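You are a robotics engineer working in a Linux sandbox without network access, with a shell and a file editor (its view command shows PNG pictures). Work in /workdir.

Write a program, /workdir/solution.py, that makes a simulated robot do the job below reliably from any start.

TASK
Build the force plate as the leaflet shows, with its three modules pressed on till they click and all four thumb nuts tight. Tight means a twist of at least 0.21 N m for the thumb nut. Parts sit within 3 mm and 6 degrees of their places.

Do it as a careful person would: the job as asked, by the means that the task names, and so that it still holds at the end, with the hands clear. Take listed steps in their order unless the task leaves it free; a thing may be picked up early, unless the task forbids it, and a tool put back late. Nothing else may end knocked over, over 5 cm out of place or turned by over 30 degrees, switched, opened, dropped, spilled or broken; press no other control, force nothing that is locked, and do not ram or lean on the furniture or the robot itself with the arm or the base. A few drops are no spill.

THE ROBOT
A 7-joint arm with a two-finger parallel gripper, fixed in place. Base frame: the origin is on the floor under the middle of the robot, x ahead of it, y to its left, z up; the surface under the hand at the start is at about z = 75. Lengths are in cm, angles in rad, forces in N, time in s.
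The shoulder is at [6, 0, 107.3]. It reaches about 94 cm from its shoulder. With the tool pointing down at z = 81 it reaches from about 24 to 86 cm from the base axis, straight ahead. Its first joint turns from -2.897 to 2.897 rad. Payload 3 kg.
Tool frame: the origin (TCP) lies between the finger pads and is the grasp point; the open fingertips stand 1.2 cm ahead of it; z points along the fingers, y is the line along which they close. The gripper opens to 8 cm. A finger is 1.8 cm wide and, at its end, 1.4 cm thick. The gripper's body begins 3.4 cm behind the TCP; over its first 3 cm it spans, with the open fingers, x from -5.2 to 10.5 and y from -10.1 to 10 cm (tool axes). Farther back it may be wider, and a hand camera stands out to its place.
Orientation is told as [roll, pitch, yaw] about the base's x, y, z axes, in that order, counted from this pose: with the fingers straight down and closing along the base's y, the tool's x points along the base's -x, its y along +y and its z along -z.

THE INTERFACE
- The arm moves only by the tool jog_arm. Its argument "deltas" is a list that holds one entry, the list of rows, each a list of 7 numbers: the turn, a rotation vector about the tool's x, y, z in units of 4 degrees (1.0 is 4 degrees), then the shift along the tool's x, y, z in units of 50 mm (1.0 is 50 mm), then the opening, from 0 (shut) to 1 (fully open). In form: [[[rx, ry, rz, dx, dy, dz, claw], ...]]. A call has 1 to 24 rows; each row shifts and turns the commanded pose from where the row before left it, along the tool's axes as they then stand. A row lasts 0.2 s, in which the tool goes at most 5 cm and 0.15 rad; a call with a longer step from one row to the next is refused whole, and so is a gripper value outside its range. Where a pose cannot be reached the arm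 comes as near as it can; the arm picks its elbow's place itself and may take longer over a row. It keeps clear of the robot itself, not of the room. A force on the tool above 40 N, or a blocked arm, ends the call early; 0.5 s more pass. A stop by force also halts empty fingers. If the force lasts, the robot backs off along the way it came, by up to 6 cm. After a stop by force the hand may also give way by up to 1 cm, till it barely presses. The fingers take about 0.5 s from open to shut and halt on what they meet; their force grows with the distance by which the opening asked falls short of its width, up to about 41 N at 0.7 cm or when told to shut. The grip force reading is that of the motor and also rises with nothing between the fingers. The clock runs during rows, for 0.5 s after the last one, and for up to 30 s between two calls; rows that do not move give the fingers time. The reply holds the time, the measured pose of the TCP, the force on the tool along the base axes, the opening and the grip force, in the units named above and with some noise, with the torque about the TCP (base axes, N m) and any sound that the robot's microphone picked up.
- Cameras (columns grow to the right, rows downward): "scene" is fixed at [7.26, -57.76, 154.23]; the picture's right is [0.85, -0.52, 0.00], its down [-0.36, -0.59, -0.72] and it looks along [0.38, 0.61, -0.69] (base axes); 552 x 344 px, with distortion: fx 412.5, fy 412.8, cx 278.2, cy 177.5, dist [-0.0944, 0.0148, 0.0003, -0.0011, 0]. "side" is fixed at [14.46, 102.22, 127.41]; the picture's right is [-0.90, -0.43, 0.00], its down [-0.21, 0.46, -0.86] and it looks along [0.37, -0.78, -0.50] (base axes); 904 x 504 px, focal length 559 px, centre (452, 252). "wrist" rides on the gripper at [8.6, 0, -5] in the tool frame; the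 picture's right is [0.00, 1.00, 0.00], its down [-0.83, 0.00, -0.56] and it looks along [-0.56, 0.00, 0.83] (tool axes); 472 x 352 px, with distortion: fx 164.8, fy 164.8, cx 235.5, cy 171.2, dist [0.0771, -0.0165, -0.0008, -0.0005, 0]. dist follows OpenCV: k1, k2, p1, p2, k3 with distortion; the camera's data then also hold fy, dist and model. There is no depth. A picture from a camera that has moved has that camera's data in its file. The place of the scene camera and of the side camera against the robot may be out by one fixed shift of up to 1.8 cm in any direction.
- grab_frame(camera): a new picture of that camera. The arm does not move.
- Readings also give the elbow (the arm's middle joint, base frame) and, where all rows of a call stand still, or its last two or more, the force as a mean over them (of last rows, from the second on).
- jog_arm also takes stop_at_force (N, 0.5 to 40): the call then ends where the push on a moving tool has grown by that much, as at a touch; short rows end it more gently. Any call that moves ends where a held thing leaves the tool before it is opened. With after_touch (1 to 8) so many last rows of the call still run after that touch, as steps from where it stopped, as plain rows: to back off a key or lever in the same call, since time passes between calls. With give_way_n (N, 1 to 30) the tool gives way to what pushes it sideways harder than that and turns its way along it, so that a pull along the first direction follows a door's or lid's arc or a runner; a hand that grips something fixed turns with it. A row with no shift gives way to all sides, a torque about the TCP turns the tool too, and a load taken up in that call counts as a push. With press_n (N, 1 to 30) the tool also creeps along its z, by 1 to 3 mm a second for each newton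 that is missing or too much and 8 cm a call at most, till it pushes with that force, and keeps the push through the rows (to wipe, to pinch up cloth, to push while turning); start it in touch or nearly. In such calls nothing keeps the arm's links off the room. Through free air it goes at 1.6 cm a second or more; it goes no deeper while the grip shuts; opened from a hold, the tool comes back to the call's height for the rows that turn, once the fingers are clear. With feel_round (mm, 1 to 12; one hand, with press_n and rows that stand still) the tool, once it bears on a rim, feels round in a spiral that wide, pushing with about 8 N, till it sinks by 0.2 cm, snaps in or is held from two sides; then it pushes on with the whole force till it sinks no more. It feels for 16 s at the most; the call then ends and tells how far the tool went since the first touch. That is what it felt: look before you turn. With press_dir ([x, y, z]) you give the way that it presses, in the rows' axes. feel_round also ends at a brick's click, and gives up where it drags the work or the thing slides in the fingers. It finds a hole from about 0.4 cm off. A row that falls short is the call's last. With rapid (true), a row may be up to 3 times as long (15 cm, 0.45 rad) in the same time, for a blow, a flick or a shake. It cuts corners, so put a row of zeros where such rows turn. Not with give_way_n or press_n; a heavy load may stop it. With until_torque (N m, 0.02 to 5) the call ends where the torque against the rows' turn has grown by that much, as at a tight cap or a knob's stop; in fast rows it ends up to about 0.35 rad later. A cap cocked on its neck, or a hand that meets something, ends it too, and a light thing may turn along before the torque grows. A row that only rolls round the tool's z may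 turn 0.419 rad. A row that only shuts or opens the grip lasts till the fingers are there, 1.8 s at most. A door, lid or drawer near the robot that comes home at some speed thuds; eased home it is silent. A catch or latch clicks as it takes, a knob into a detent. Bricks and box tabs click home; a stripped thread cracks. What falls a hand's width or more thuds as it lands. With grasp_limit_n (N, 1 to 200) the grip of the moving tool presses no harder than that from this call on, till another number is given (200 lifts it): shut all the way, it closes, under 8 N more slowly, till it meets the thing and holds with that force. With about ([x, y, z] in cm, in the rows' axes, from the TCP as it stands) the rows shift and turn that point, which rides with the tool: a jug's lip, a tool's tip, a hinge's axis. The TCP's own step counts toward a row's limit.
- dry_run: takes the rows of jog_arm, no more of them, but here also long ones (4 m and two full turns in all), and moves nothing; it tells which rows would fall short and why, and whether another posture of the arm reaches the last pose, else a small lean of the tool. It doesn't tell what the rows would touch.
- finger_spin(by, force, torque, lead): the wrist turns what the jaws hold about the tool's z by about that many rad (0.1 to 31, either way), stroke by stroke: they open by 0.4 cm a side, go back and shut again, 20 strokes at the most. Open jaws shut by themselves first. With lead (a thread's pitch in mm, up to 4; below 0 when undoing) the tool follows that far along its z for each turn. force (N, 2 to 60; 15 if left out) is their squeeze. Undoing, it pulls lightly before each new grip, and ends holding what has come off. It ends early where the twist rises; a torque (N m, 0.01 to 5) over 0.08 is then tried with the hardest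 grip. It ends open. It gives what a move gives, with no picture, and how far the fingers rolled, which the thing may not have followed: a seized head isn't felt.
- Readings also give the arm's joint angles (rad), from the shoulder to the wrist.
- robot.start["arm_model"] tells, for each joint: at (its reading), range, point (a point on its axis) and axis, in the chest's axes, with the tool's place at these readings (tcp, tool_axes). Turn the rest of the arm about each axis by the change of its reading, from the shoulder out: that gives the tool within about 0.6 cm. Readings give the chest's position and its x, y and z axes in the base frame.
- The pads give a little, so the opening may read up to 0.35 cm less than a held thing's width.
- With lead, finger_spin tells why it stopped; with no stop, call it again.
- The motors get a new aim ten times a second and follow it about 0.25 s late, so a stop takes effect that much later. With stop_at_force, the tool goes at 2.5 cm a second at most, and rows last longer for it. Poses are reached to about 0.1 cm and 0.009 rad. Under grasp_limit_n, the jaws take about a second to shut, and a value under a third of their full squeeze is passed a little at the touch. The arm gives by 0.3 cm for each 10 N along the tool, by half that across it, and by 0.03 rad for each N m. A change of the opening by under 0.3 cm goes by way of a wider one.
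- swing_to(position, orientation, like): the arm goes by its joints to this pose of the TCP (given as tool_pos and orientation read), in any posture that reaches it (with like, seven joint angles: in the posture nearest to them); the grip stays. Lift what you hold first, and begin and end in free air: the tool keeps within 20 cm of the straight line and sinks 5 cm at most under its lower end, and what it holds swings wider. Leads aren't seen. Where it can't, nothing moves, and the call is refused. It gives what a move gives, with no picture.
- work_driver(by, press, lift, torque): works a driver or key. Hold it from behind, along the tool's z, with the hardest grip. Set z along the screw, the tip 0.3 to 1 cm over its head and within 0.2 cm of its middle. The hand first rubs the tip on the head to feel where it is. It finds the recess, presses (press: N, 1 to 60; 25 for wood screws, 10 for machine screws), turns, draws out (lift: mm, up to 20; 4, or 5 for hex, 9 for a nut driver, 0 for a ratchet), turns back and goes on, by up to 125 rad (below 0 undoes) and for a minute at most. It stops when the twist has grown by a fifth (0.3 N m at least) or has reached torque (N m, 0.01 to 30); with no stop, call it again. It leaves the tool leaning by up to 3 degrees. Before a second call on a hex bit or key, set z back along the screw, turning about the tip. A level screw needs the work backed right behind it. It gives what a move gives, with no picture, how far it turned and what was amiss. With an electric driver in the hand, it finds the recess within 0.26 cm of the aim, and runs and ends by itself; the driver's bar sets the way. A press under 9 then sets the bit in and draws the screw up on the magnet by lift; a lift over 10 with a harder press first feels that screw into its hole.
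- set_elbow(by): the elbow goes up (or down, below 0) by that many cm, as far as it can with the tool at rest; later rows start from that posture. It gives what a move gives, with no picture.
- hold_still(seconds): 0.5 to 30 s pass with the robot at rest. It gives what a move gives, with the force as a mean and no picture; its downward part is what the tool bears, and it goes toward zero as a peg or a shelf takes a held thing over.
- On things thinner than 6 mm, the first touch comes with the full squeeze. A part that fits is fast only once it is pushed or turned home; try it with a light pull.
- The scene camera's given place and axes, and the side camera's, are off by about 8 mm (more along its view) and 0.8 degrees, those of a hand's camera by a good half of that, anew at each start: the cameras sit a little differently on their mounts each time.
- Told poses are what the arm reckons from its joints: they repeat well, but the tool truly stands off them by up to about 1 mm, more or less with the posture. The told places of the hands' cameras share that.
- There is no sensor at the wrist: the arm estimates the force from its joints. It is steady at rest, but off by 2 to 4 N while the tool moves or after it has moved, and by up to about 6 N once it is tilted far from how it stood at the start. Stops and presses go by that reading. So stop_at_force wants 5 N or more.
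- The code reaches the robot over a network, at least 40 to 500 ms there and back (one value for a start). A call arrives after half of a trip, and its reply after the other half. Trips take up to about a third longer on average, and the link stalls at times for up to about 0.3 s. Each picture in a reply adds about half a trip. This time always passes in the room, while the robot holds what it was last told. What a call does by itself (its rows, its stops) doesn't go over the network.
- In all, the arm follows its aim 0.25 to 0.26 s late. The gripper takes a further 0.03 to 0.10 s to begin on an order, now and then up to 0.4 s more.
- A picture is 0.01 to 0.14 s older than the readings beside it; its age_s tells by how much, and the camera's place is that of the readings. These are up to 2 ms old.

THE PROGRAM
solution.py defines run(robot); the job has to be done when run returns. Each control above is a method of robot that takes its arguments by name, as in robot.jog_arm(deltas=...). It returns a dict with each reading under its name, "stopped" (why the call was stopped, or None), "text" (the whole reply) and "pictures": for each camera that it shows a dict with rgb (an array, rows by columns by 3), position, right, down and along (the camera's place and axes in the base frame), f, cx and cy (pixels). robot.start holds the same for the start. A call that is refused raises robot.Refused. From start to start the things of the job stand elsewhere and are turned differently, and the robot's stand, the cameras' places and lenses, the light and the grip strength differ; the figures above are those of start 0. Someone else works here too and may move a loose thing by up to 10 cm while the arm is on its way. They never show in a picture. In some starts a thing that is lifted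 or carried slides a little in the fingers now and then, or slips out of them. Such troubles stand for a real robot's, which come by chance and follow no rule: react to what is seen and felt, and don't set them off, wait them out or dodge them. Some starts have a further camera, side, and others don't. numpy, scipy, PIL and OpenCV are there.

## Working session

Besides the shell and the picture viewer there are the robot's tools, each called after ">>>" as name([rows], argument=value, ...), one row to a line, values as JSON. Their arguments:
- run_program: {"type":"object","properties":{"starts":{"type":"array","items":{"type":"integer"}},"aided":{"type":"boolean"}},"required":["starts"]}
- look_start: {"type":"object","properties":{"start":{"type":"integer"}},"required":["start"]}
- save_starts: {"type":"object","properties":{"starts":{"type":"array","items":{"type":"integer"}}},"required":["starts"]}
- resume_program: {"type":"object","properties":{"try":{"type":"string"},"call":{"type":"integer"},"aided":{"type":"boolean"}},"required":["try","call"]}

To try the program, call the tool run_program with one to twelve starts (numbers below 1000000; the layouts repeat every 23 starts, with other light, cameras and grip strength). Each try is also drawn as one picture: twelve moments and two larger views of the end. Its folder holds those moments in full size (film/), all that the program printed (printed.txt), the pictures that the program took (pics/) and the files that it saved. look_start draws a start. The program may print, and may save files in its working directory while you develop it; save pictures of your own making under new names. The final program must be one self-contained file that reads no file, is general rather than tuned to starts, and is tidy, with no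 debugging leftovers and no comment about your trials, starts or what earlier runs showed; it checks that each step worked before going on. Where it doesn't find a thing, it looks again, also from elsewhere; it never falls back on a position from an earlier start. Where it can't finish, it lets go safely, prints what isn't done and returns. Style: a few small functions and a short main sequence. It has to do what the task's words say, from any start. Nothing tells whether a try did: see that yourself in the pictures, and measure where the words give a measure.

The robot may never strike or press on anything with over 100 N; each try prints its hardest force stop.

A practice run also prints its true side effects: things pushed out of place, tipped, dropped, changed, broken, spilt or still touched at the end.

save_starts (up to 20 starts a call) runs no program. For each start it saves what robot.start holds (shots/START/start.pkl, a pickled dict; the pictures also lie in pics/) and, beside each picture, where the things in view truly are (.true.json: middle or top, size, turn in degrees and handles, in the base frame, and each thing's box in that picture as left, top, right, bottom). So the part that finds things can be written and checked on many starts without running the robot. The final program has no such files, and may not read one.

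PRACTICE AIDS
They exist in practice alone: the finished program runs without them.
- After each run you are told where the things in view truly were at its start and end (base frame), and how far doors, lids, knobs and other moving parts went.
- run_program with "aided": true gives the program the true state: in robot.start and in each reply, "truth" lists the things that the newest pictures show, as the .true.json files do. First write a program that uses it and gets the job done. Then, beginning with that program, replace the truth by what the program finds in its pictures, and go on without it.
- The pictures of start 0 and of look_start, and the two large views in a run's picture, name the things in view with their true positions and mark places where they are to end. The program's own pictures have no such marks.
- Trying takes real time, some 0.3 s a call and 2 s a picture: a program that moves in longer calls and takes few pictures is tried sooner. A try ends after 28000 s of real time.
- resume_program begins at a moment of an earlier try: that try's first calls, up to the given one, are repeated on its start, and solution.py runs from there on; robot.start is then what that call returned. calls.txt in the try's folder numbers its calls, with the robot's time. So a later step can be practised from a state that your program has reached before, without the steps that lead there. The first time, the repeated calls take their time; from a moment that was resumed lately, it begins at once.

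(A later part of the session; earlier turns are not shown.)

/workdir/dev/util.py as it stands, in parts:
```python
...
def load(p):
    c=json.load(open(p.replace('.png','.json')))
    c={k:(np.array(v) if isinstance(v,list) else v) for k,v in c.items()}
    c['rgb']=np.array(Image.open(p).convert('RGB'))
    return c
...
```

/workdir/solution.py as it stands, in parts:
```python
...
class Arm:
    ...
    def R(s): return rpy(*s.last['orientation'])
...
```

View /tmp/a.png

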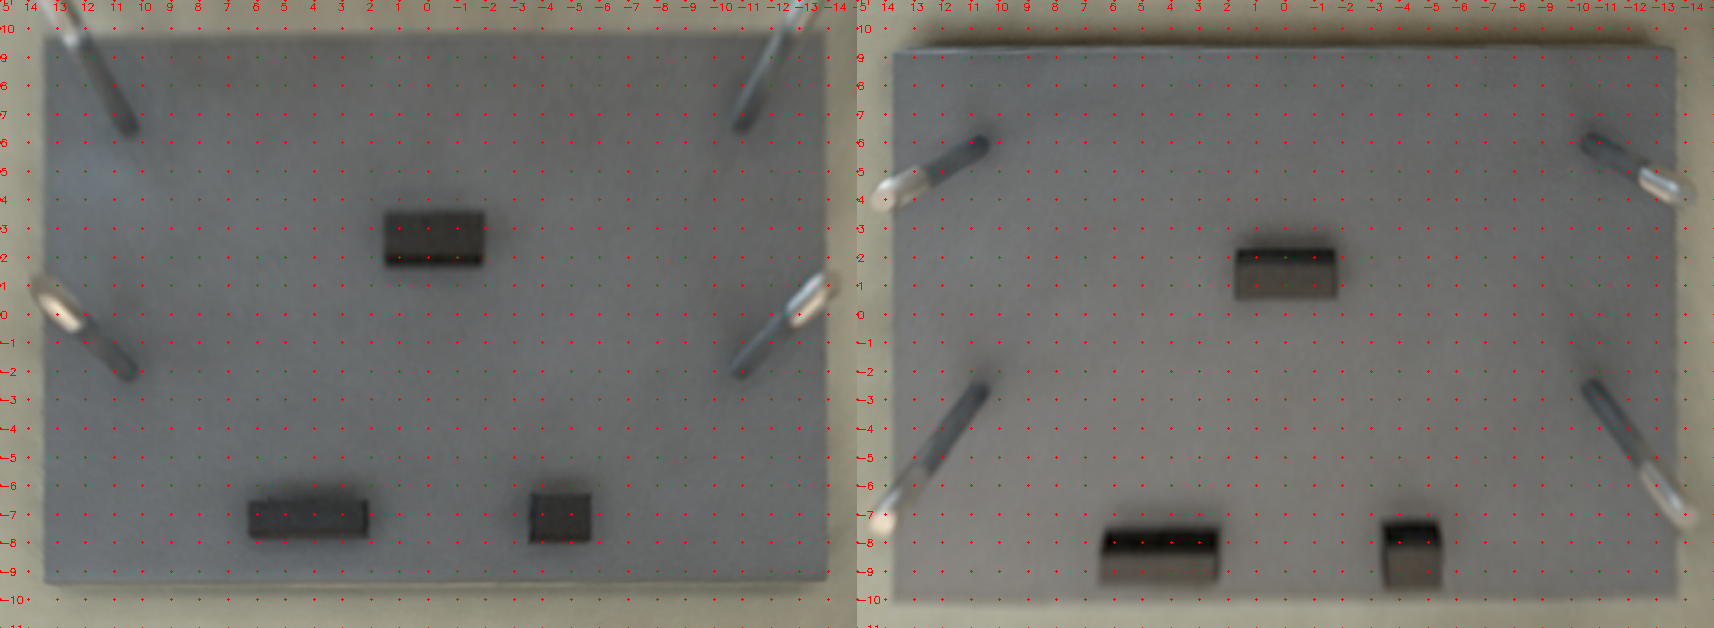

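View /tmp/b.png

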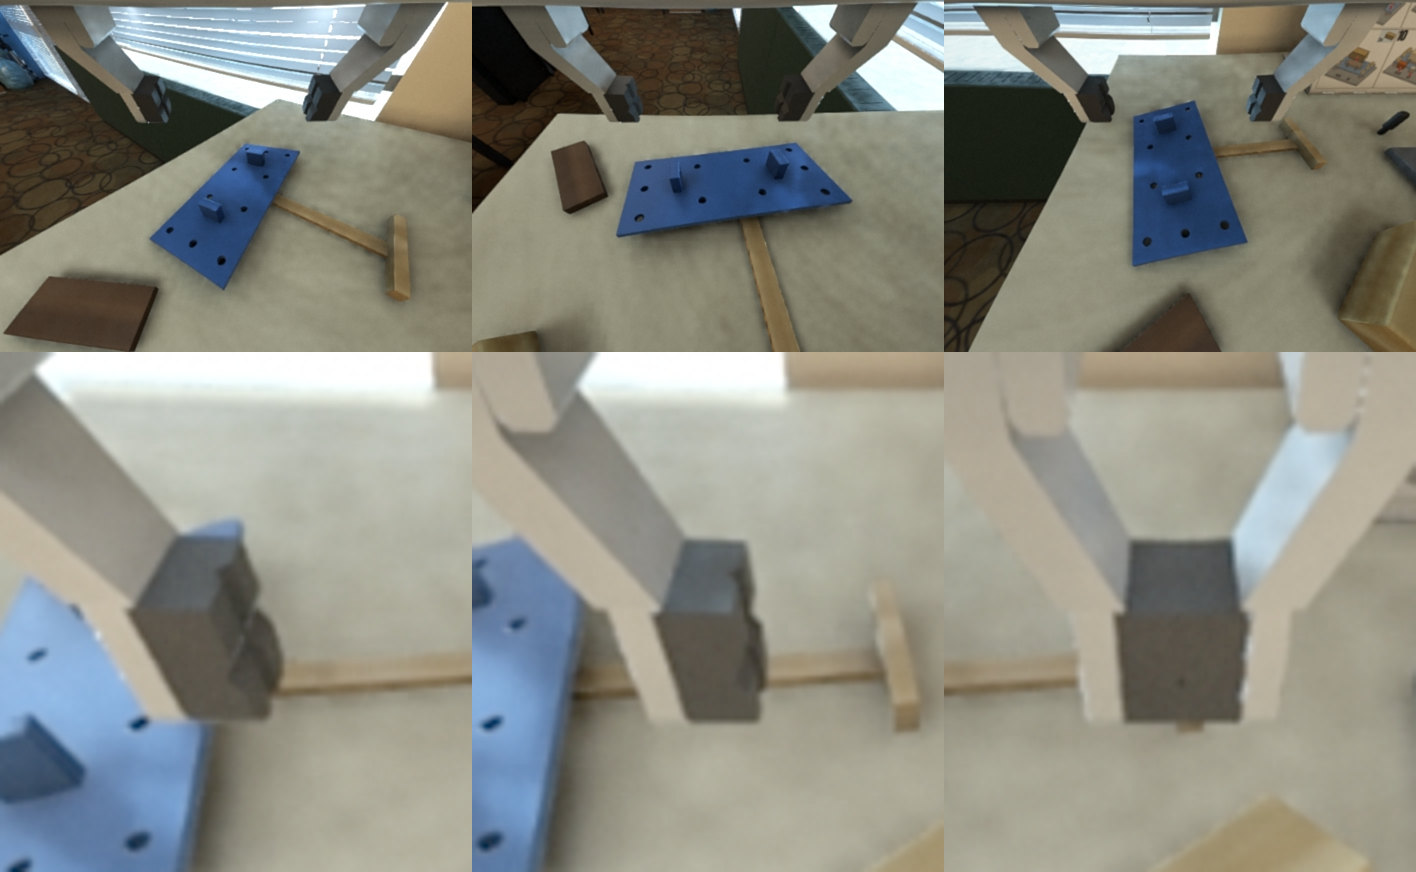

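```bash
cd /workdir/dev; cat > vis0.py <<'EOF'
import numpy as np, cv2, pickle
from scipy.spatial.transform import Rotation as Rot
from scipy.optimize import least_squares
from PIL import Image
def frame(p=(0,0,0),rv=(0,0,0)):
    T=np.eye(4); T[:3,:3]=Rot.from_rotvec(rv).as_matrix(); T[:3,3]=p; return T
inv=np.linalg.inv
def ap(T,P): return np.asarray(P)@T[:3,:3].T+T[:3,3]
MOUNT=frame((8.63,0,-5.09),(0,-np.radians(34.2),0))@frame(rv=(0,0,np.pi/2))
class Prism:
    def __init__(s,xy,z0,z1,smooth=False,hole=False):
        s.xy=np.array(xy,float);s.z0=z0;s.z1=z1;s.smooth=smooth;s.hole=hole
        d=np.roll(s.xy,-1,0)-s.xy; n=np.c_[d[:,1],-d[:,0],0*d[:,0]]; n/=np.linalg.norm(n,axis=1,keepdims=True)
        s.n=np.vstack([n,[0,0,1],[0,0,-1]]); s.d=np.r_[(n[:,:2]*s.xy).sum(1),z1,-z0]
        k=len(xy);i=np.arange(k);j=(i+1)%k
        s.v=np.vstack([np.c_[s.xy,np.full(k,z1)],np.c_[s.xy,np.full(k,z0)]])
        s.e=np.vstack([np.c_[i,j,i,0*i+k],np.c_[i+k,j+k,i,0*i+k+1],np.c_[j,j+k,i,j]])
    def hides(s,eye,P,eps=0.03):
        a=s.d-eps-s.n@eye; b=(P-eye)@s.n.T
        with np.errstate(divide='ignore',invalid='ignore'): t=a/b
        return np.where(b<0,t,0).max(1).clip(0)<np.where(b>=0,t,1).min(1).clip(None,1)
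def box(a,b,z0,z1,x=0,y=0): return Prism(np.array([[1,1],[-1,1],[-1,-1],[1,-1]])*[a/2,b/2]+[x,y],z0,z1)
def rod(d,z0,z1,x=0,y=0,n=24,hole=False):
    t=np.arange(n)*2*np.pi/n; return Prism(np.c_[np.cos(t),np.sin(t)]*d/2+[x,y],z0,z1,True,hole)
def hole(d,z,x=0,y=0): return rod(d,z-0.001,z,x,y,16,True)
class View:
    def __init__(s,r,c):
        s.c=c; s.told=np.eye(4); s.told[:3,:3]=Rot.from_matrix(np.array([c['right'],c['down'],c['along']]).T).as_matrix(); s.told[:3,3]=c['position']
        s.tool=s.told@inv(MOUNT); s.gap=r['finger_gap']; s.cam=s.told
        s.img=np.sqrt(c['rgb'].astype(np.float32)+4)*16
    def px(s,P,cam=None):
        q=ap(inv(s.cam if cam is None else cam),P); z=np.maximum(q[:,2],0.1);x=q[:,0]/z;y=q[:,1]/z;r=np.minimum(x*x+y*y,4)
        k1,k2,p1,p2,k3=s.c['dist']; g=1+k1*r+k2*r*r
        return np.c_[(x*g+2*p1*x*y+p2*(r+2*x*x))*s.c['f']+s.c['cx'],(y*g+p1*(r+2*y*y)+2*p2*x*y)*s.c['fy']+s.c['cy']]+OFF
    def fingers(s):
        g=s.gap/2
        return [b for k in(1,-1) for b in (box(2.2,1.8,-1.2,1.4,0,k*(g+.7)),box(2.6,3.2,-6,-1.2,0,k*(g+1.6)))]
OFF=np.zeros(2)
def samples(shape,T,v,step=2.5,fingers=True):
    eye=ap(inv(T),v.cam[:3,3]); out=[]
    for k,p in enumerate(shape):
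        vis=p.n@eye>p.d; a,b=vis[p.e[:,2]],vis[p.e[:,3]]; use=a|b; n=len(p.xy)
        if p.smooth: use[2*n:]&=(a^b)[2*n:]
        if p.hole: use[n:]=False; use[:n]=vis[n]
        uv=v.px(ap(T,p.v))
        for i in np.nonzero(use)[0]:
            m=int(np.clip(np.linalg.norm(uv[p.e[i,0]]-uv[p.e[i,1]])/step,1,60))
            out+=[(k,p.e[i,0],p.e[i,1],(j+.5)/m,a[i]^b[i]) for j in range(m)]
    S=np.array(out); P,D=points(shape,S); ok=np.ones(len(S),bool)
    for p in shape:
        if not p.hole: ok&=~p.hides(eye,P)
    W=ap(T,P)
    if fingers:
      for p in v.fingers(): ok&=~p.hides(ap(inv(v.tool),v.cam[:3,3]),ap(inv(v.tool),W))
    uv=v.px(W); ok&=(uv>5).all(1)&(uv<[466,338]).all(1)
    return S[ok]
def points(shape,S):
    V=np.vstack([p.v for p in shape]); o=np.cumsum([0]+[len(p.v) for p in shape])[S[:,0].astype(int)]
    A=V[o+S[:,1].astype(int)];B=V[o+S[:,2].astype(int)]
    return A+(B-A)*S[:,3:4],B-A
def measure(shape,T,v,reach,fingers=True):
    S=samples(shape,T,v,fingers=fingers)
    if len(S)==0: return None
    P,D=points(shape,S); uv=v.px(ap(T,P)); t=v.px(ap(T,P+D*1e-3))-uv; t/=np.linalg.norm(t,axis=1,keepdims=True)+1e-12; n=np.c_[-t[:,1],t[:,0]]
    d=uv[None]-uv[:,None]; dn=abs((d*n[:,None]).sum(2)); dt=abs((d*t[:,None]).sum(2))
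    near=((dn<3)&(dt<1.5)&(dn>0.5*dt+0.2)).any(1)
    o=np.arange(-reach-1,reach+1.01,0.25)
    prof=sum(cv2.remap(v.img,*(uv[:,None]+k*t[:,None]+o[:,None]*n[:,None]).astype(np.float32).transpose(2,0,1),cv2.INTER_CUBIC) for k in(-.7,0,.7))/3
    g=np.linalg.norm(prof[:,6:]-prof[:,:-6],axis=2); o=o[3:-3]
    pk=(g[:,1:-1]>=g[:,2:])&(g[:,1:-1]>g[:,:-2])
    i=(pk*g[:,1:-1]*np.exp(-.5*(o[1:-1]/reach)**2)).argmax(1)+1; r=np.arange(len(S))
    a,b,c=g[r,i-1],g[r,i],g[r,i+1]; off=o[i]+0.125*((a-c)/(a-2*b+c-1e-9)).clip(-1,1)
    ok=pk[r,i-1]&(b>10)&~near
    return S[ok],(uv+n*off[:,None])[ok],n[ok],np.minimum(b[ok]/30,1)
def draw(v,items,sc=4,pad=12,meas=None):
    uv=np.vstack([v.px(ap(T,points(sh,samples(sh,T,v,1.5))[0])) for sh,T in items])
    lo=np.maximum(uv.min(0)-pad,0).astype(int);hi=np.minimum(uv.max(0)+pad,[472,352]).astype(int)
    im=cv2.resize((255*(v.c['rgb'][lo[1]:hi[1],lo[0]:hi[0]]/255)**.7).astype(np.uint8),None,fx=sc,fy=sc,interpolation=cv2.INTER_CUBIC)
    for u in ((uv-lo+.5)*sc).astype(int): cv2.circle(im,tuple(int(a) for a in u),0 if sc<5 else 1,(255,0,255),-1)
    return im[::-1,::-1]
def sheet(ims,f='/tmp/a.png',W=1600):
    m=Image.new('RGB',(W,4000));x=y=h=0
    for i in ims:
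        if x+i.shape[1]>W: x=0;y+=h;h=0
        m.paste(Image.fromarray(np.ascontiguousarray(i)),(x,y));x+=i.shape[1]+2;h=max(h,i.shape[0]+2)
    m.crop((0,0,W,y+h)).save(f)
EOF
cat > geo1.py <<'EOF'
from vis0 import *
import vis0
np.set_printoptions(precision=3,suppress=True,linewidth=150)
runs=[[View(*e) for e in pickle.load(open(f'../runs/004_start{s}/log.pkl','rb'))] for s in(0,23,46)]
g0=dict(th=1,sx=10.5,sy=2,sd=4.2,d=.7,d2=.8,zt=3.9,ax=0,ay=2,al=3.4,aw=1.4,ah=.7,bx=-4.3,by=-7.7,bl=4,bw=1.2,bh=.7,rx=4.5,ry=-7.7,rl=2,rw=1.6,rh=.7,top=5.2)
def base(g):
    G=dict(zip(g0,g)); globals().update({'_'+k:v for k,v in G.items()})
    return [box(27,19,0,_th),box(_al,_aw,_th,_th+_ah,_ax,_ay),box(_bl,_bw,_th,_th+_bh,_bx,_by),box(_rl,_rw,_th,_th+_rh,_rx,_ry)]+[r for i in(1,-1) for j in(1,-1) for r in(rod(_d,_th,_zt,i*_sx,_sy+j*_sd,12),rod(_d2,_zt,_top,i*_sx,_sy+j*_sd,12))]
ng=len(g0)
x=np.r_[list(g0.values()),np.zeros(36),0,0]
T0=frame((55,15,75),(0,0,-np.pi/2))
def un(x,k):
    q=x[ng+12*k:ng+12*k+12]; return T0@frame(q[:3],q[3:6]/57.3),frame(q[6:9],q[9:]/57.3)
idx=list(range(8))+[8,12,13,18,19]
for reach in (8,5,3,2,2):
    M=[];sh=base(x[:ng])
    for k,V in enumerate(runs):
        T,E=un(x,k)
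        for i in idx:
            v=V[i];v.cam=v.told@E; m=measure(sh,T,v,reach)
            M.append((k,v,m))
    def res(x,split=False):
        sh=base(x[:ng]);out=[]; vis0.OFF[:]=x[-2:]
        for k,v,(S,uv,n,w) in M:
            T,E=un(x,k); out.append(((v.px(ap(T,points(sh,S)[0]),v.told@E)-uv)*n).sum(1)*w)
        return out if split else np.r_[np.concatenate(out),(x[:ng]-list(g0.values()))*(100 if reach>4 else 0.1),x[-2:]*(100 if reach>4 else 0.1)]
    r=least_squares(res,x,loss='soft_l1' if reach>4 else 'cauchy',f_scale=reach/5,max_nfev=10);x=r.x
    print(reach,np.median(abs(r.fun)))
print({k:round(float(v),2) for k,v in zip(g0,x)}); print(x[ng:-2].reshape(3,12),x[-2:])
print(np.array([np.median(abs(o)) for o in res(x,True)]).reshape(3,-1))
pickle.dump(([un(x,k) for k in range(3)],x[-2:]),open('cal.pkl','wb'))
sheet([draw(runs[k][i],[(base(x[:ng]),un(x,k)[0])],3,5) for k,i in((0,1),(2,4))],W=1800)
EOF
time python3 geo1.py
```

```text
8 0.50826827160559
5 0.31593548037197394
3 0.2154162021470839
2 0.20548237726073296
2 0.20453670712405975
{'th': 0.9, 'sx': 10.53, 'sy': 2.0, 'sd': 4.21, 'd': 0.73, 'd2': 0.71, 'zt': 3.75, 'ax': -0.01, 'ay': 2.01, 'al': 3.33, 'aw': 1.31, 'ah': 0.76, 'bx': -4.19, 'by': -7.43, 'bl': 3.84, 'bw': 1.05, 'bh': 0.79, 'rx': 4.22, 'ry': -7.42, 'rl': 1.86, 'rw': 1.49, 'rh': 0.78, 'top': 4.93}
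[[-0.005 -0.077 -1.739 -0.197 -0.112 -0.022 -0.122 -1.345  2.013 -0.05  -0.189  0.139]
 [ 0.019 -0.06   1.527 -0.195 -0.133 -0.004  0.062  0.88  -1.19   0.073 -0.195  0.077]
 [ 0.064 -0.064  1.091 -0.189 -0.129 -0.054 -0.002  0.223 -0.651  0.167  0.082  0.271]] [-0.418 -1.094]
[[0.165 0.304 0.223 0.158 0.187 0.182 0.199 0.197 0.157 0.258 0.201 0.297 0.195]
 [0.174 0.19  0.22  0.176 0.145 0.216 0.167 0.192 0.213 0.235 0.216 0.27  0.142]
 [0.194 0.218 0.208 0.183 0.236 0.242 0.174 0.199 0.189 0.21  0.222 0.31  0.17 ]]
real	0m26.620s
user	0m33.793s
sys	0m0.602s
```

View /tmp/a.png

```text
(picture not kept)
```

```bash
cd /workdir/dev; export OMP_NUM_THREADS=1; sed -i 's/T0@frame(q\[:3\],q\[3:6\]\/57.3)/T0@frame(q[:3]*[1,1,0],q[3:6]\/57.3)/; s/vis0.OFF\[:\]=x\[-2:\]/vis0.OFF[:]=-0.5/' geo1.py; python3 geo1.py
cat > crop.py <<'EOF'
from vis0 import *
import vis0
vis0.OFF[:]=-.5
np.set_printoptions(precision=3,suppress=True,linewidth=150)
runs=[[View(*e) for e in pickle.load(open(f'../runs/004_start{s}/log.pkl','rb'))] for s in(0,23,46)]
cal,_=pickle.load(open('cal.pkl','rb'))
for V,(T,E) in zip(runs,cal):
    for v in V: v.cam=v.told@E
def virt(v,P,half=3,n=240):
    P=np.array(P,float);z=P-v.cam[:3,3];z/=np.linalg.norm(z);x=np.cross(z,[0,0,1]);x/=np.linalg.norm(x);y=np.cross(z,x)
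    t=np.linspace(-half,half,n);G=P+t[None,:,None]*x+t[:,None,None]*y
    uv=v.px(G.reshape(-1,3)).reshape(n,n,2).astype(np.float32)
    return (255*(cv2.remap(v.c['rgb'],uv[...,0],uv[...,1],cv2.INTER_CUBIC)/255)**.7).astype(np.uint8)
if __name__=='__main__':
    V=runs[0]
    sheet([virt(V[i],P) for P,I in [((49.1,-10.2,76),(8,10,11,12,15)),((46,-3.2,76),(12,8,11)),((57.4,-15.1,77),(14,9,10,18)),((73.3,-19.3,77),(18,19,14,16)),((42.5,-16.6,76),(8,11))] for i in I],W=1460)
EOF
python3 crop.py
```

```text
8 0.4887913883666327
5 0.28998616851088344
3 0.22554107615235827
2 0.21244902251028103
2 0.21240701809533868
{'th': 0.9, 'sx': 10.52, 'sy': 2.0, 'sd': 4.21, 'd': 0.74, 'd2': 0.72, 'zt': 3.74, 'ax': -0.02, 'ay': 2.02, 'al': 3.31, 'aw': 1.32, 'ah': 0.76, 'bx': -4.19, 'by': -7.42, 'bl': 3.84, 'bw': 1.06, 'bh': 0.79, 'rx': 4.21, 'ry': -7.42, 'rl': 1.87, 'rw': 1.49, 'rh': 0.78, 'top': 4.93}
[[    -0.007     -0.074 549826.275     -0.181     -0.117      0.01      -0.137     -0.331      0.573     -0.135     -0.18       0.128]
 [     0.017     -0.055  50689.676     -0.193     -0.135      0.018      0.05       0.055      0.069     -0.021     -0.195      0.074]
 [     0.061     -0.059 168055.615     -0.196     -0.137     -0.04      -0.009     -0.354      0.256      0.074      0.074      0.286]] [0. 0.]
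[[0.202 0.301 0.233 0.155 0.281 0.168 0.194 0.202 0.16  0.243 0.215 0.309 0.211]
 [0.215 0.2   0.232 0.151 0.181 0.184 0.15  0.231 0.215 0.291 0.206 0.295 0.156]
 [0.246 0.215 0.212 0.187 0.291 0.244 0.19  0.212 0.191 0.216 0.217 0.335 0.164]]
```

View /tmp/a.png

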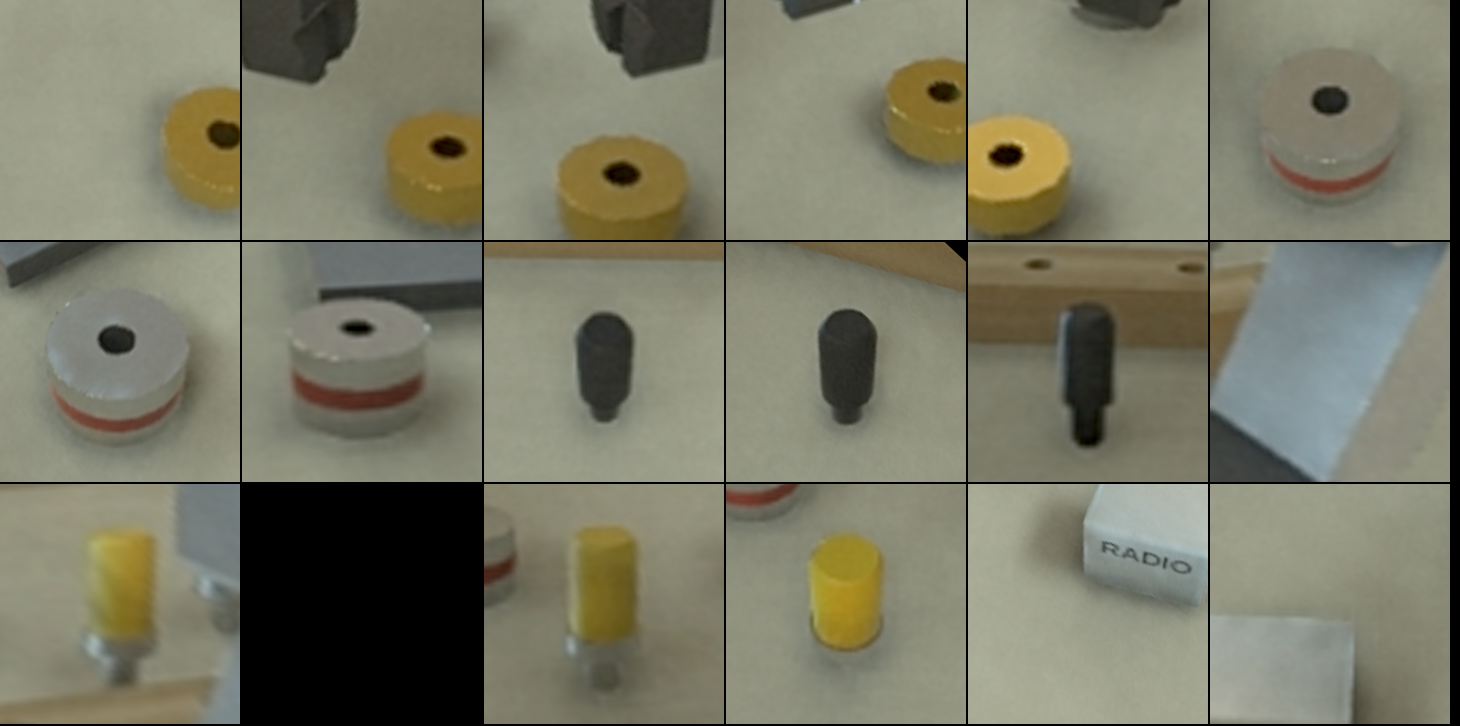

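```bash
cd /workdir/dev; export OMP_NUM_THREADS=1; cat > geo2.py <<'EOF'
from crop import *
def fitgeo(make,g0,obs,dof,reaches=(6,4,3,2,2),fingers=True):
    ng=len(g0); x=np.r_[g0,np.zeros(len(dof)*len(obs))]
    def pose(x,k):
        q=np.zeros(6);q[dof]=x[ng+k*len(dof):ng+(k+1)*len(dof)]; return obs[k][0]@frame(q[:3],q[3:]/57.3)
    for reach in reaches:
        M=[(k,v,measure(make(*x[:ng]),pose(x,k),v,reach,fingers)) for k,(T,V) in enumerate(obs) for v in V]
        M=[m for m in M if m[2] is not None]
        def res(x):
            sh=make(*x[:ng])
            return np.concatenate([((v.px(ap(pose(x,k),points(sh,S)[0]))-uv)*n).sum(1)*w for k,v,(S,uv,n,w) in M]+[(x[:ng]-g0)*(100 if reach>4 else .3)])
        r=least_squares(res,x,loss='soft_l1' if reach>3 else 'cauchy',f_scale=reach/5,max_nfev=15);x=r.x
    print(make.__name__,x[:ng].round(2),'res %.2f'%np.median(abs(r.fun)),[np.r_[pose(x,k)[:3,3],Rot.from_matrix(pose(x,k)[:3,:3]).as_euler('xyz',degrees=True)][dof].round(2) for k in range(len(obs))])
    return [draw(v,[(make(*x[:ng]),pose(x,0))],5 if make.__name__!='deck' else 3,6) for v in obs[0][1][:2]] if fingers else []
at=lambda x,y,yaw=0,z=75:frame((x,y,z),(0,0,np.radians(yaw)))
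O=lambda T,I,R=(0,1,2):[(T,[runs[k][i] for i in I]) for k in R]
def ring(d,h,a,b,dh): return [rod(d,0,a),rod(d,a,b),rod(d,b,h),hole(dh,h)]
def nut(d,h,dh): return [rod(d,0,h),hole(dh,h)]
def peg(d,h,dp,hp): return [rod(dp,0,hp,n=16),rod(d,hp,h,n=16)]
def sensor(d,h,dp,hp,df,hf): return [rod(dp,0,hp,n=16),rod(df,hp,hf,n=16),rod(d,hf,h,n=16)]
def block(a,b,h): return [box(a,b,0,h)]
def deck(th,hx,hw,hl,top,dh,sx,sy,vx,dv,px,py,dp): return [box(25,11.6,0,th)]+[box(hw,hl,th,top,k*hx) for k in(1,-1)]+[hole(dv,th,i*vx) for i in(1,-1)]+[h for i in(1,-1) for j in(1,-1) for h in(hole(dh,th,i*sx,j*sy),hole(dp,th,i*px,j*py))]
if __name__=='__main__':
  im=[]
  im+=fitgeo(ring,[3.4,2.2,.8,1.4,.9],O(at(46,-3.2),(12,13,8,11,10)),[0,1])
  im+=fitgeo(nut,[3,1.1,.8],O(at(49,-12.7),(8,9,10,12,14,15),(0,)),[0,1],(8,6,4,3,2,2))
  im+=fitgeo(peg,[1.4,3.7,.8,1.2],O(at(57.4,-15.1),(14,15,9,10)),[0,1])
  im+=fitgeo(sensor,[1.6,4.2,.8,1.2,1.9,1.5],O(at(73.3,-19.3),(16,17,14)),[0,1])
  im+=fitgeo(block,[3.6,2.8,2.4],O(at(42.3,-19.4,3),(10,11,8)),[0,1,5],(10,8,6,4,4,3,2,2))
  im+=fitgeo(block,[5,3.6,1.8],O(at(37.6,-1.6,19),(18,19,13,12)),[0,1,5])
  im+=fitgeo(block,[5.2,2.6,3],O(at(37.7,6.6,21),(18,19,12)),[0,1,5])
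  best=None
  for ax in (1,-1):
    T=at(62.2,59.3,-171,77.6)@frame(rv=(ax*np.radians(10),0,0))@frame((0,0,-1.6))
    i=fitgeo(deck,[.8,6.5,1.2,3.4,3.2,1,10.5,4.2,10.5,1,3.5,3],O(T,(21,22,20)),[0,1,2,3,4,5],(10,8,6,5,4,4,3,2,2))
    im+=i[:1]
  sheet(im,W=1700)
EOF
python3 geo2.py
```

```text
ring [3.45 1.97 1.14 1.14 0.85] res 0.19 [array([45.9, -3.2]), array([45.91, -3.24]), array([45.87, -3.26])]
nut [2.88 1.36 0.82] res 0.26 [array([ 48.44, -12.7 ])]
peg [1.34 3.25 0.9  1.03] res 0.28 [array([ 57.31, -15.16]), array([ 57.32, -15.18]), array([ 57.29, -15.23])]
sensor [ 1.29  4.2   0.91  1.15  1.69 11.99] res 0.40 [array([ 73.24, -19.29]), array([ 73.24, -19.34]), array([ 73.19, -19.4 ])]
block [3.96 2.86 2.1 ] res 0.23 [array([ 42.83, -19.25,  -2.05]), array([ 42.72, -19.27,  -2.45]), array([ 42.77, -19.3 ,  -2.66])]
block [4.88 3.5  1.53] res 0.33 [array([37.55, -1.65, 18.28]), array([37.56, -1.67, 18.16]), array([37.53, -1.69, 18.08])]
block [5.08 2.48 2.79] res 0.21 [array([37.56,  6.52, 20.52]), array([37.57,  6.53, 20.45]), array([37.55,  6.48, 20.37])]Traceback (most recent call last):
  File "/workdir/dev/geo2.py", line 35, in <module>
    i=fitgeo(deck,[.8,6.5,1.2,3.4,3.2,1,10.5,4.2,10.5,1,3.5,3],O(T,(21,22,20)),[0,1,2,3,4,5],(10,8,6,5,4,4,3,2,2))
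  File "/workdir/dev/geo2.py", line 7, in fitgeo
    M=[(k,v,measure(make(*x[:ng]),pose(x,k),v,reach,fingers)) for k,(T,V) in enumerate(obs) for v in V]
                    ~~~~^^^^^^^^^
TypeError: deck() missing 1 required positional argument: 'dp'
```

View /tmp/a.png

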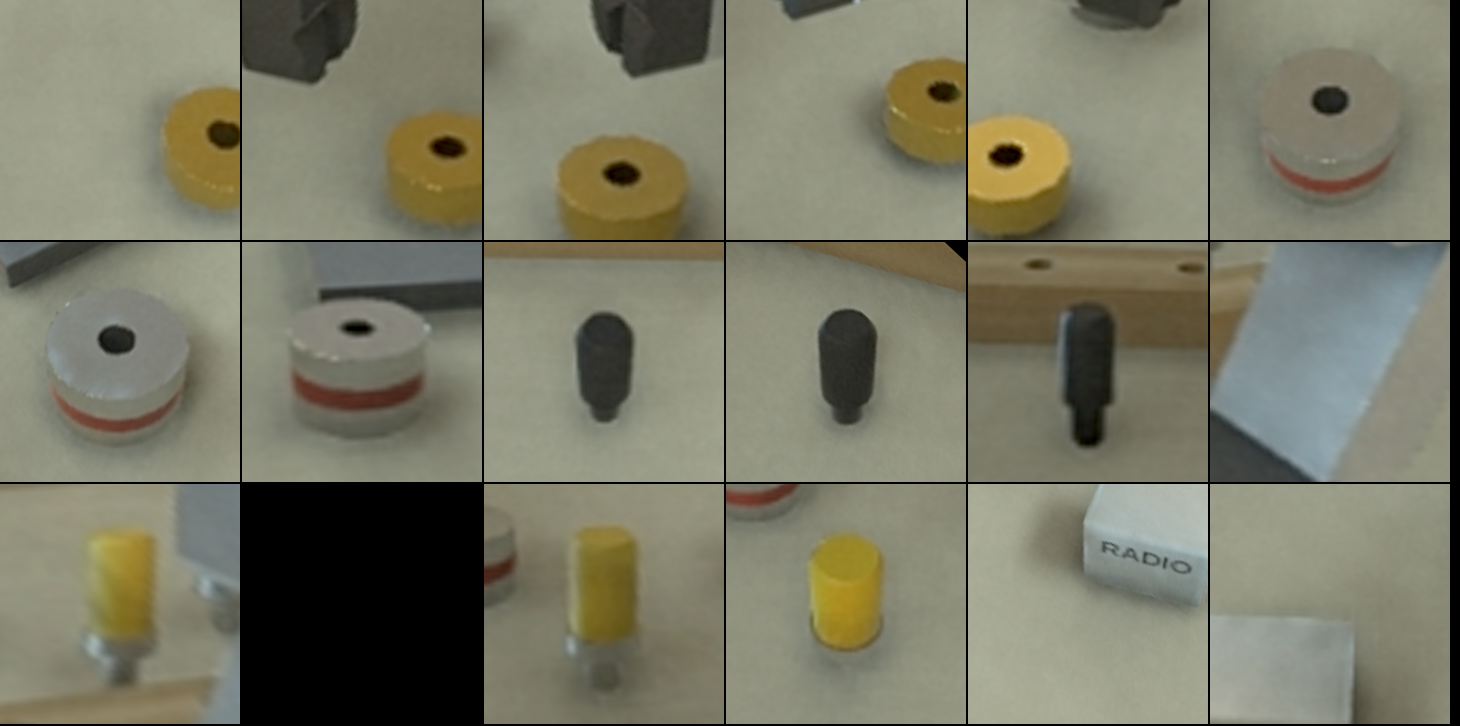

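```bash
cd /workdir/dev; export OMP_NUM_THREADS=1; sed -i "s/G=dict(zip(g0,g)); /G=dict(zip(g0,g)); G['th']=1.2; /; s/box(27,19,0,_th)/box(27,19,_z0,_th)/; s/g0=dict(th=1,/g0=dict(z0=0.1,th=1,/" geo1.py; python3 geo1.py | grep -A3 th; sed -i 's/10.5,1,3.5,3\]/10.5,1,3.5,3,1]/' geo2.py; python3 geo2.py
```

```text
{'z0': 0.3, 'th': 1.0, 'sx': 10.53, 'sy': 2.0, 'sd': 4.21, 'd': 0.74, 'd2': 0.72, 'zt': 4.04, 'ax': -0.01, 'ay': 2.01, 'al': 3.32, 'aw': 1.31, 'ah': 0.76, 'bx': -4.19, 'by': -7.42, 'bl': 3.84, 'bw': 1.06, 'bh': 0.79, 'rx': 4.22, 'ry': -7.42, 'rl': 1.86, 'rw': 1.48, 'rh': 0.79, 'top': 5.23}
[[     -0.007      -0.075   61405.022      -0.178      -0.119       0.01       -0.137      -0.162       0.324      -0.134      -0.182       0.126]
 [      0.017      -0.057  121413.292      -0.194      -0.135       0.02        0.05        0.223      -0.18       -0.021      -0.195       0.074]
 [      0.062      -0.06  -314662.302      -0.197      -0.135      -0.043      -0.01       -0.186       0.006       0.074       0.076       0.285]] [0. 0.]
ring [3.43 2.25 0.87 1.41 0.85] res 0.21 [array([45.91, -3.18]), array([45.92, -3.22]), array([45.89, -3.24])]
nut [2.88 1.66 0.82] res 0.24 [array([ 48.43, -12.7 ])]
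peg [1.34 3.54 0.65 1.3 ] res 0.27 [array([ 57.32, -15.15]), array([ 57.33, -15.18]), array([ 57.31, -15.22])]
sensor [1.55 4.17 0.61 1.2  1.9  1.68] res 0.30 [array([ 73.21, -19.35]), array([ 73.24, -19.38]), array([ 73.19, -19.45])]
block [3.43 2.87 2.4 ] res 0.23 [array([ 42.75, -19.23,  -1.36]), array([ 42.58, -19.26,  -1.61]), array([ 41.27, -19.24,  -2.39])]
block [4.86 3.45 1.83] res 0.28 [array([37.54, -1.63, 17.87]), array([37.55, -1.64, 18.13]), array([37.52, -1.67, 17.98])]
block [5.07 2.45 2.94] res 0.23 [array([37.6 ,  6.69, 20.25]), array([37.62,  6.69, 20.83]), array([37.59,  6.65, 20.51])]
deck [ 0.13  6.36  1.04  2.91  2.69  0.91 10.46  4.21 10.47  0.88  3.57  3.06  0.89] res 0.17 [array([  62.16,   59.15,   76.49,   10.28,   -0.06, -171.2 ]), array([  62.22,   59.09,   76.51,   10.27,    0.06, -171.25]), array([  62.25,   59.05,   76.48,   10.41,    0.02, -171.35])]
deck [ 0.12  6.36  1.04  2.91  2.69  0.91 10.46  4.21 10.47  0.87  3.57  3.06  0.89] res 0.18 [array([  62.16,   59.15,   76.49,   10.28,   -0.06, -171.21]), array([  62.22,   59.09,   76.51,   10.28,    0.06, -171.25]), array([  62.25,   59.05,   76.48,   10.4 ,    0.02, -171.35])]
```

View /tmp/a.png

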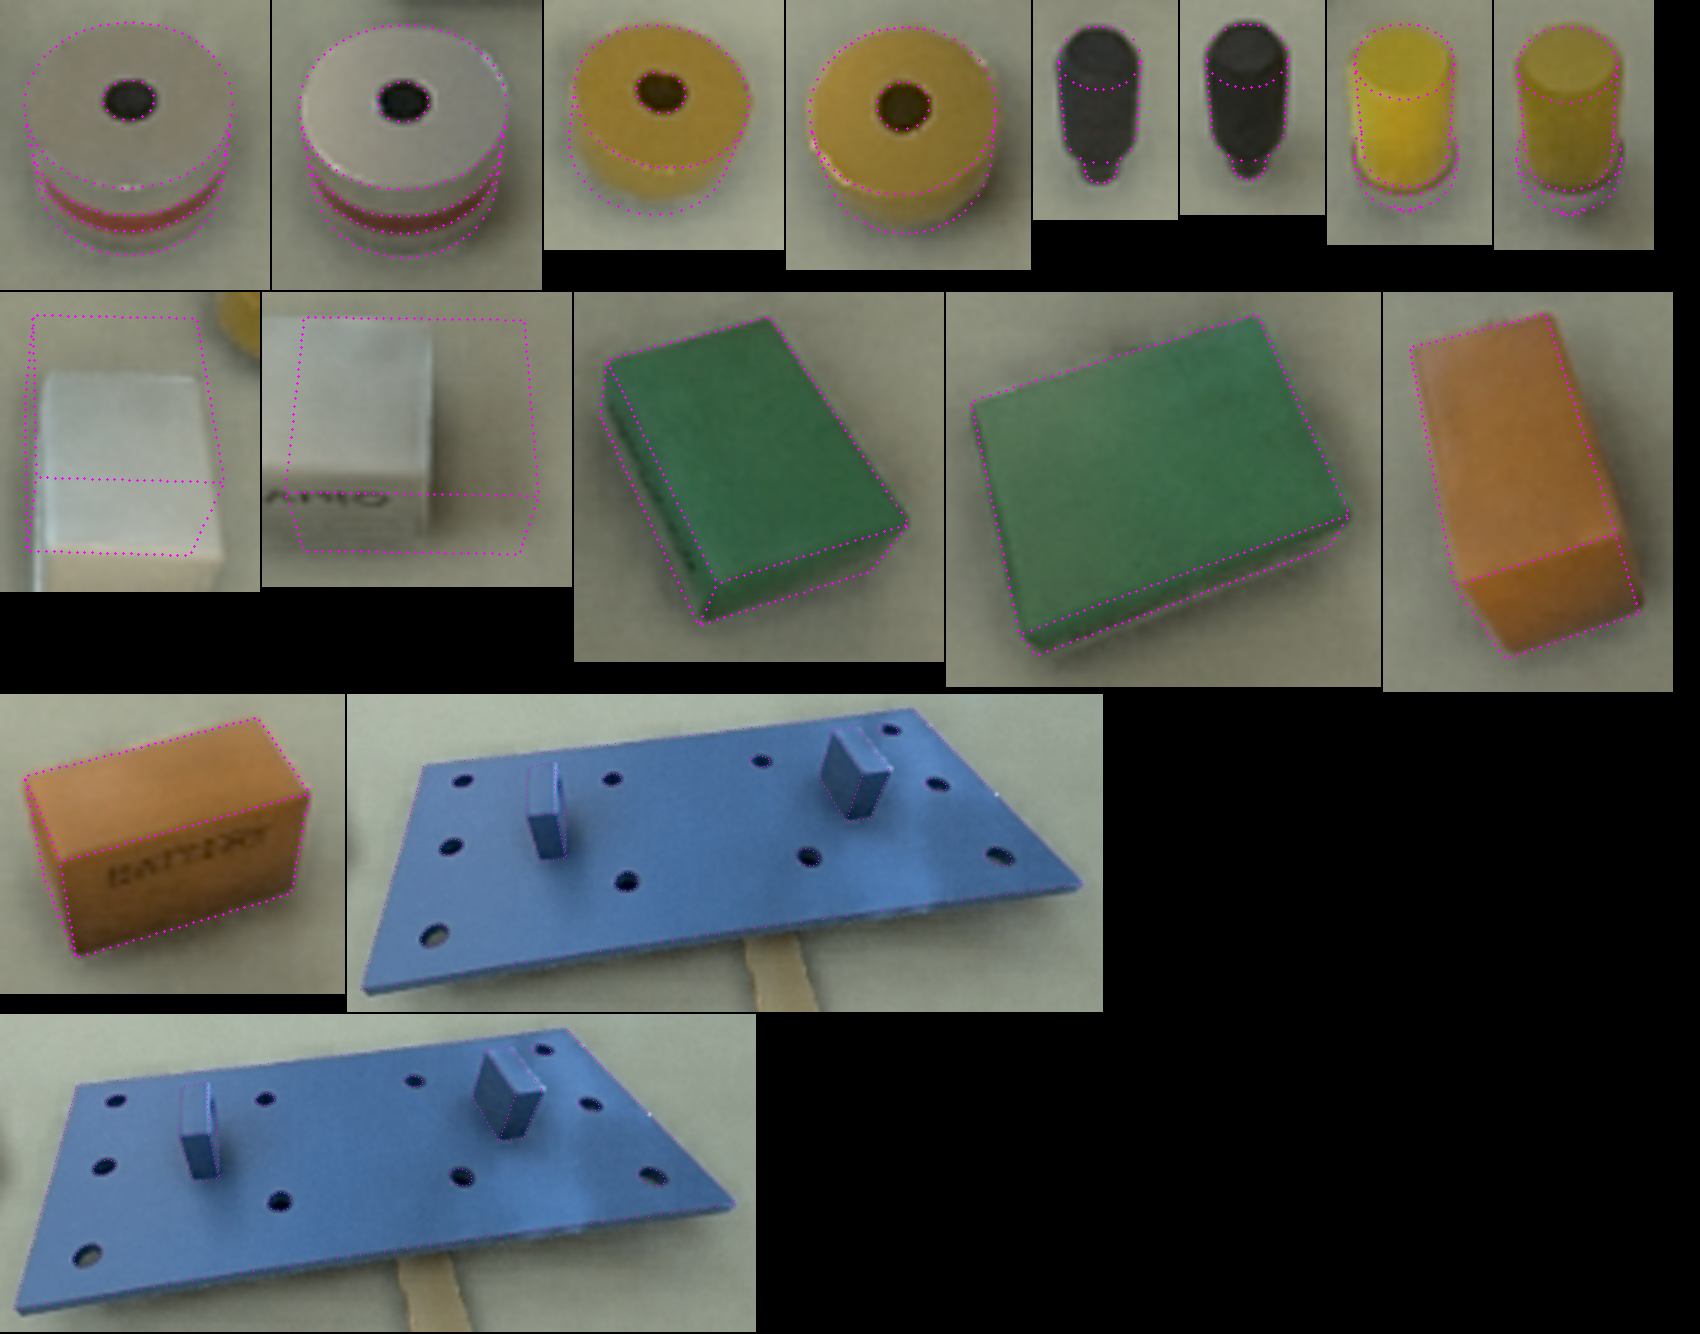

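```bash
cd /workdir; cat > dev/lib1.py <<'EOF'
import time
OFF[:]=-.5
DOWN=frame(rv=(0,np.pi,0))
def at(x,y,z,yaw=0): return frame((x,y,z),(0,0,np.radians(yaw)))
def up(T,h): return frame((0,0,h))@T
def lvl(T,z): return up(T,z-T[2,3])
STD={'stopped','text','time_s','tool_pos','orientation','contact_force','torque','finger_gap','grip_force','joint angles','elbow',"joints allow a turn about the tool's z of",'chest position','chest axes','pictures','truth'}
LOG=[]
class Arm:
    def __init__(s,robot):
        s.r=robot;s.last=robot.start
        if 'tool_pos' not in s.last: s.last=robot.hold_still(seconds=.5)
        s.claw=s.last['finger_gap']/8 if s.last['grip_force']<3 else 0;s.aim=s.pose
    @property
    def pose(s): return frame(s.last['tool_pos'],Rot.from_euler('xyz',s.last['orientation']).as_rotvec())@DOWN
    def call(s,name,**kw):
        t=time.time();L=s.last=getattr(s.r,name)(**kw);kw.pop('deltas',0)
        print(name[:4],kw or '',L['time_s'],L['tool_pos'],L['orientation'],'F',L['contact_force'],'T',L['torque'],'g',L['finger_gap'],L['grip_force'],L['stopped'] or '',{k:v for k,v in L.items() if k not in STD} or '','(%.0fs)'%(time.time()-t))
        if L['stopped'] or name!='jog_arm' or 'press_n' in kw: s.aim=s.pose
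        return L
    def go(s,*goals,speed=20,**kw):
        rows=[]
        for G in goals:
            rv=Rot.from_matrix(s.aim[:3,:3].T@G[:3,:3]).as_rotvec();d=G[:3,3]-s.aim[:3,3];R=s.aim[:3,:3]
            n=int(max(1,np.ceil(np.linalg.norm(d)/speed*5),np.ceil(np.linalg.norm(rv)/.14)))
            for i in range(n):
                rows.append([float(v) for v in(*(rv/n/np.radians(4)),*(R.T@d/n/5),s.claw)]);R=R@Rot.from_rotvec(rv/n).as_matrix()
            s.aim=G
        for i in range(0,len(rows),24):
            L=s.call('jog_arm',deltas=[rows[i:i+24]],**kw)
            if L['stopped']:break
        return L
    def still(s,n,**kw): return s.call('jog_arm',deltas=[[[0,0,0,0,0,0,s.claw]]*n],**kw)
    def grip(s,w,**kw): s.claw=w/8; return s.still(2,**kw)
    def pic(s):
        L=s.r.grab_frame(camera='wrist');LOG.append(({k:v for k,v in s.last.items() if k!='pictures'},L['pictures']['wrist'],L.get('truth')));s.truth=L.get('truth')
        pickle.dump(LOG,open('log.pkl','wb'))
        v=View(s.last,L['pictures']['wrist']);v.cam=v.told@frame((-0.137,-0.162,0.324),np.radians([-0.134,-0.182,0.126]));print('PIC',len(LOG)-1);return v
    def tr(s,name,near=None):
        T=[t for t in s.truth if t['name'].startswith(name)]
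        t=min(T,key=lambda t:np.linalg.norm(np.array(t['centre'])-(s.pose[:3,3] if near is None else near)));print('TRUE',t['name'],t['centre'],t['yaw'],t['tilt'],t['foot_top_z']);return t
def fit(sh,T,V,dof,reaches=(8,5,3,2)):
    for reach in reaches:
        M=[(v,measure(sh,T,v,reach)) for v in V]
        def pose(x):
            q=np.zeros(6);q[dof]=x;return T@frame(q[:3],q[3:]/57.3)
        r=least_squares(lambda x:np.concatenate([((v.px(ap(pose(x),points(sh,S)[0]))-uv)*n).sum(1)*w for v,(S,uv,n,w) in M]),np.zeros(len(dof)),loss='soft_l1',f_scale=reach/5)
        T=pose(r.x)
    return T
def pick(a,G,w,**kw):
    a.claw=w/8;a.go(lvl(a.aim,90),lvl(G,90),up(G,5));a.pic();a.go(G,speed=8);a.grip(0,**kw);a.pic();a.go(lvl(G,90));a.pic()
B=at(55,15,75,-90)
EOF
cat dev/vis0.py dev/lib1.py > solution.py; cat >> solution.py <<'EOF'
def run(robot):
    a=Arm(robot)
    print('AMP')
    pick(a,at(37.6,-1.6,76.45,19)@DOWN,5.5);a.tr('amp')
    G=B@at(0,2,1.2+1.45)@DOWN
    a.go(lvl(G,90),up(G,4));a.pic();a.tr('amp');a.go(up(G,1.3));a.go(up(G,-.5),speed=1,stop_at_force=6);a.pic();a.tr('amp')
    a.still(10,press_n=10,feel_round=4);a.pic();a.tr('amp')
    a.still(10,press_n=20);a.pic();a.tr('amp')
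    a.still(10,press_n=30);a.pic();a.tr('amp')
    a.grip(5);a.go(up(G,6));a.pic();a.tr('amp')
    for k,(p,(i,j),e) in enumerate(zip([(46,-3.2),(38.4,26),(52.9,-25.6),(80,-16)],[(1,-1),(-1,-1),(1,1),(-1,1)],[0,.1,.2,.3])):
        print('RING',e)
        a.go(lvl(a.aim,90));a.pic();p=a.tr('load',np.r_[p,76])['centre']
        pick(a,at(p[0],p[1],76.5,0 if k<3 else -60)@DOWN,5)
        G=B@at(10.5*i+e,2+4.2*j,1.2+1.5,90)@DOWN
        a.go(lvl(G,90),up(G,7));a.pic();a.tr('load');a.go(up(G,4.5));L=a.go(up(G,3),speed=1,stop_at_force=5);a.pic();a.tr('load')
        if L['stopped']: a.still(10,press_n=8,feel_round=5);a.pic();a.tr('load')
        a.go(lvl(a.aim,G[2,3]-.3),speed=2,stop_at_force=6);a.grip(5);a.go(up(G,8));a.pic();a.tr('load')
EOF
```

```text
(no output)
```

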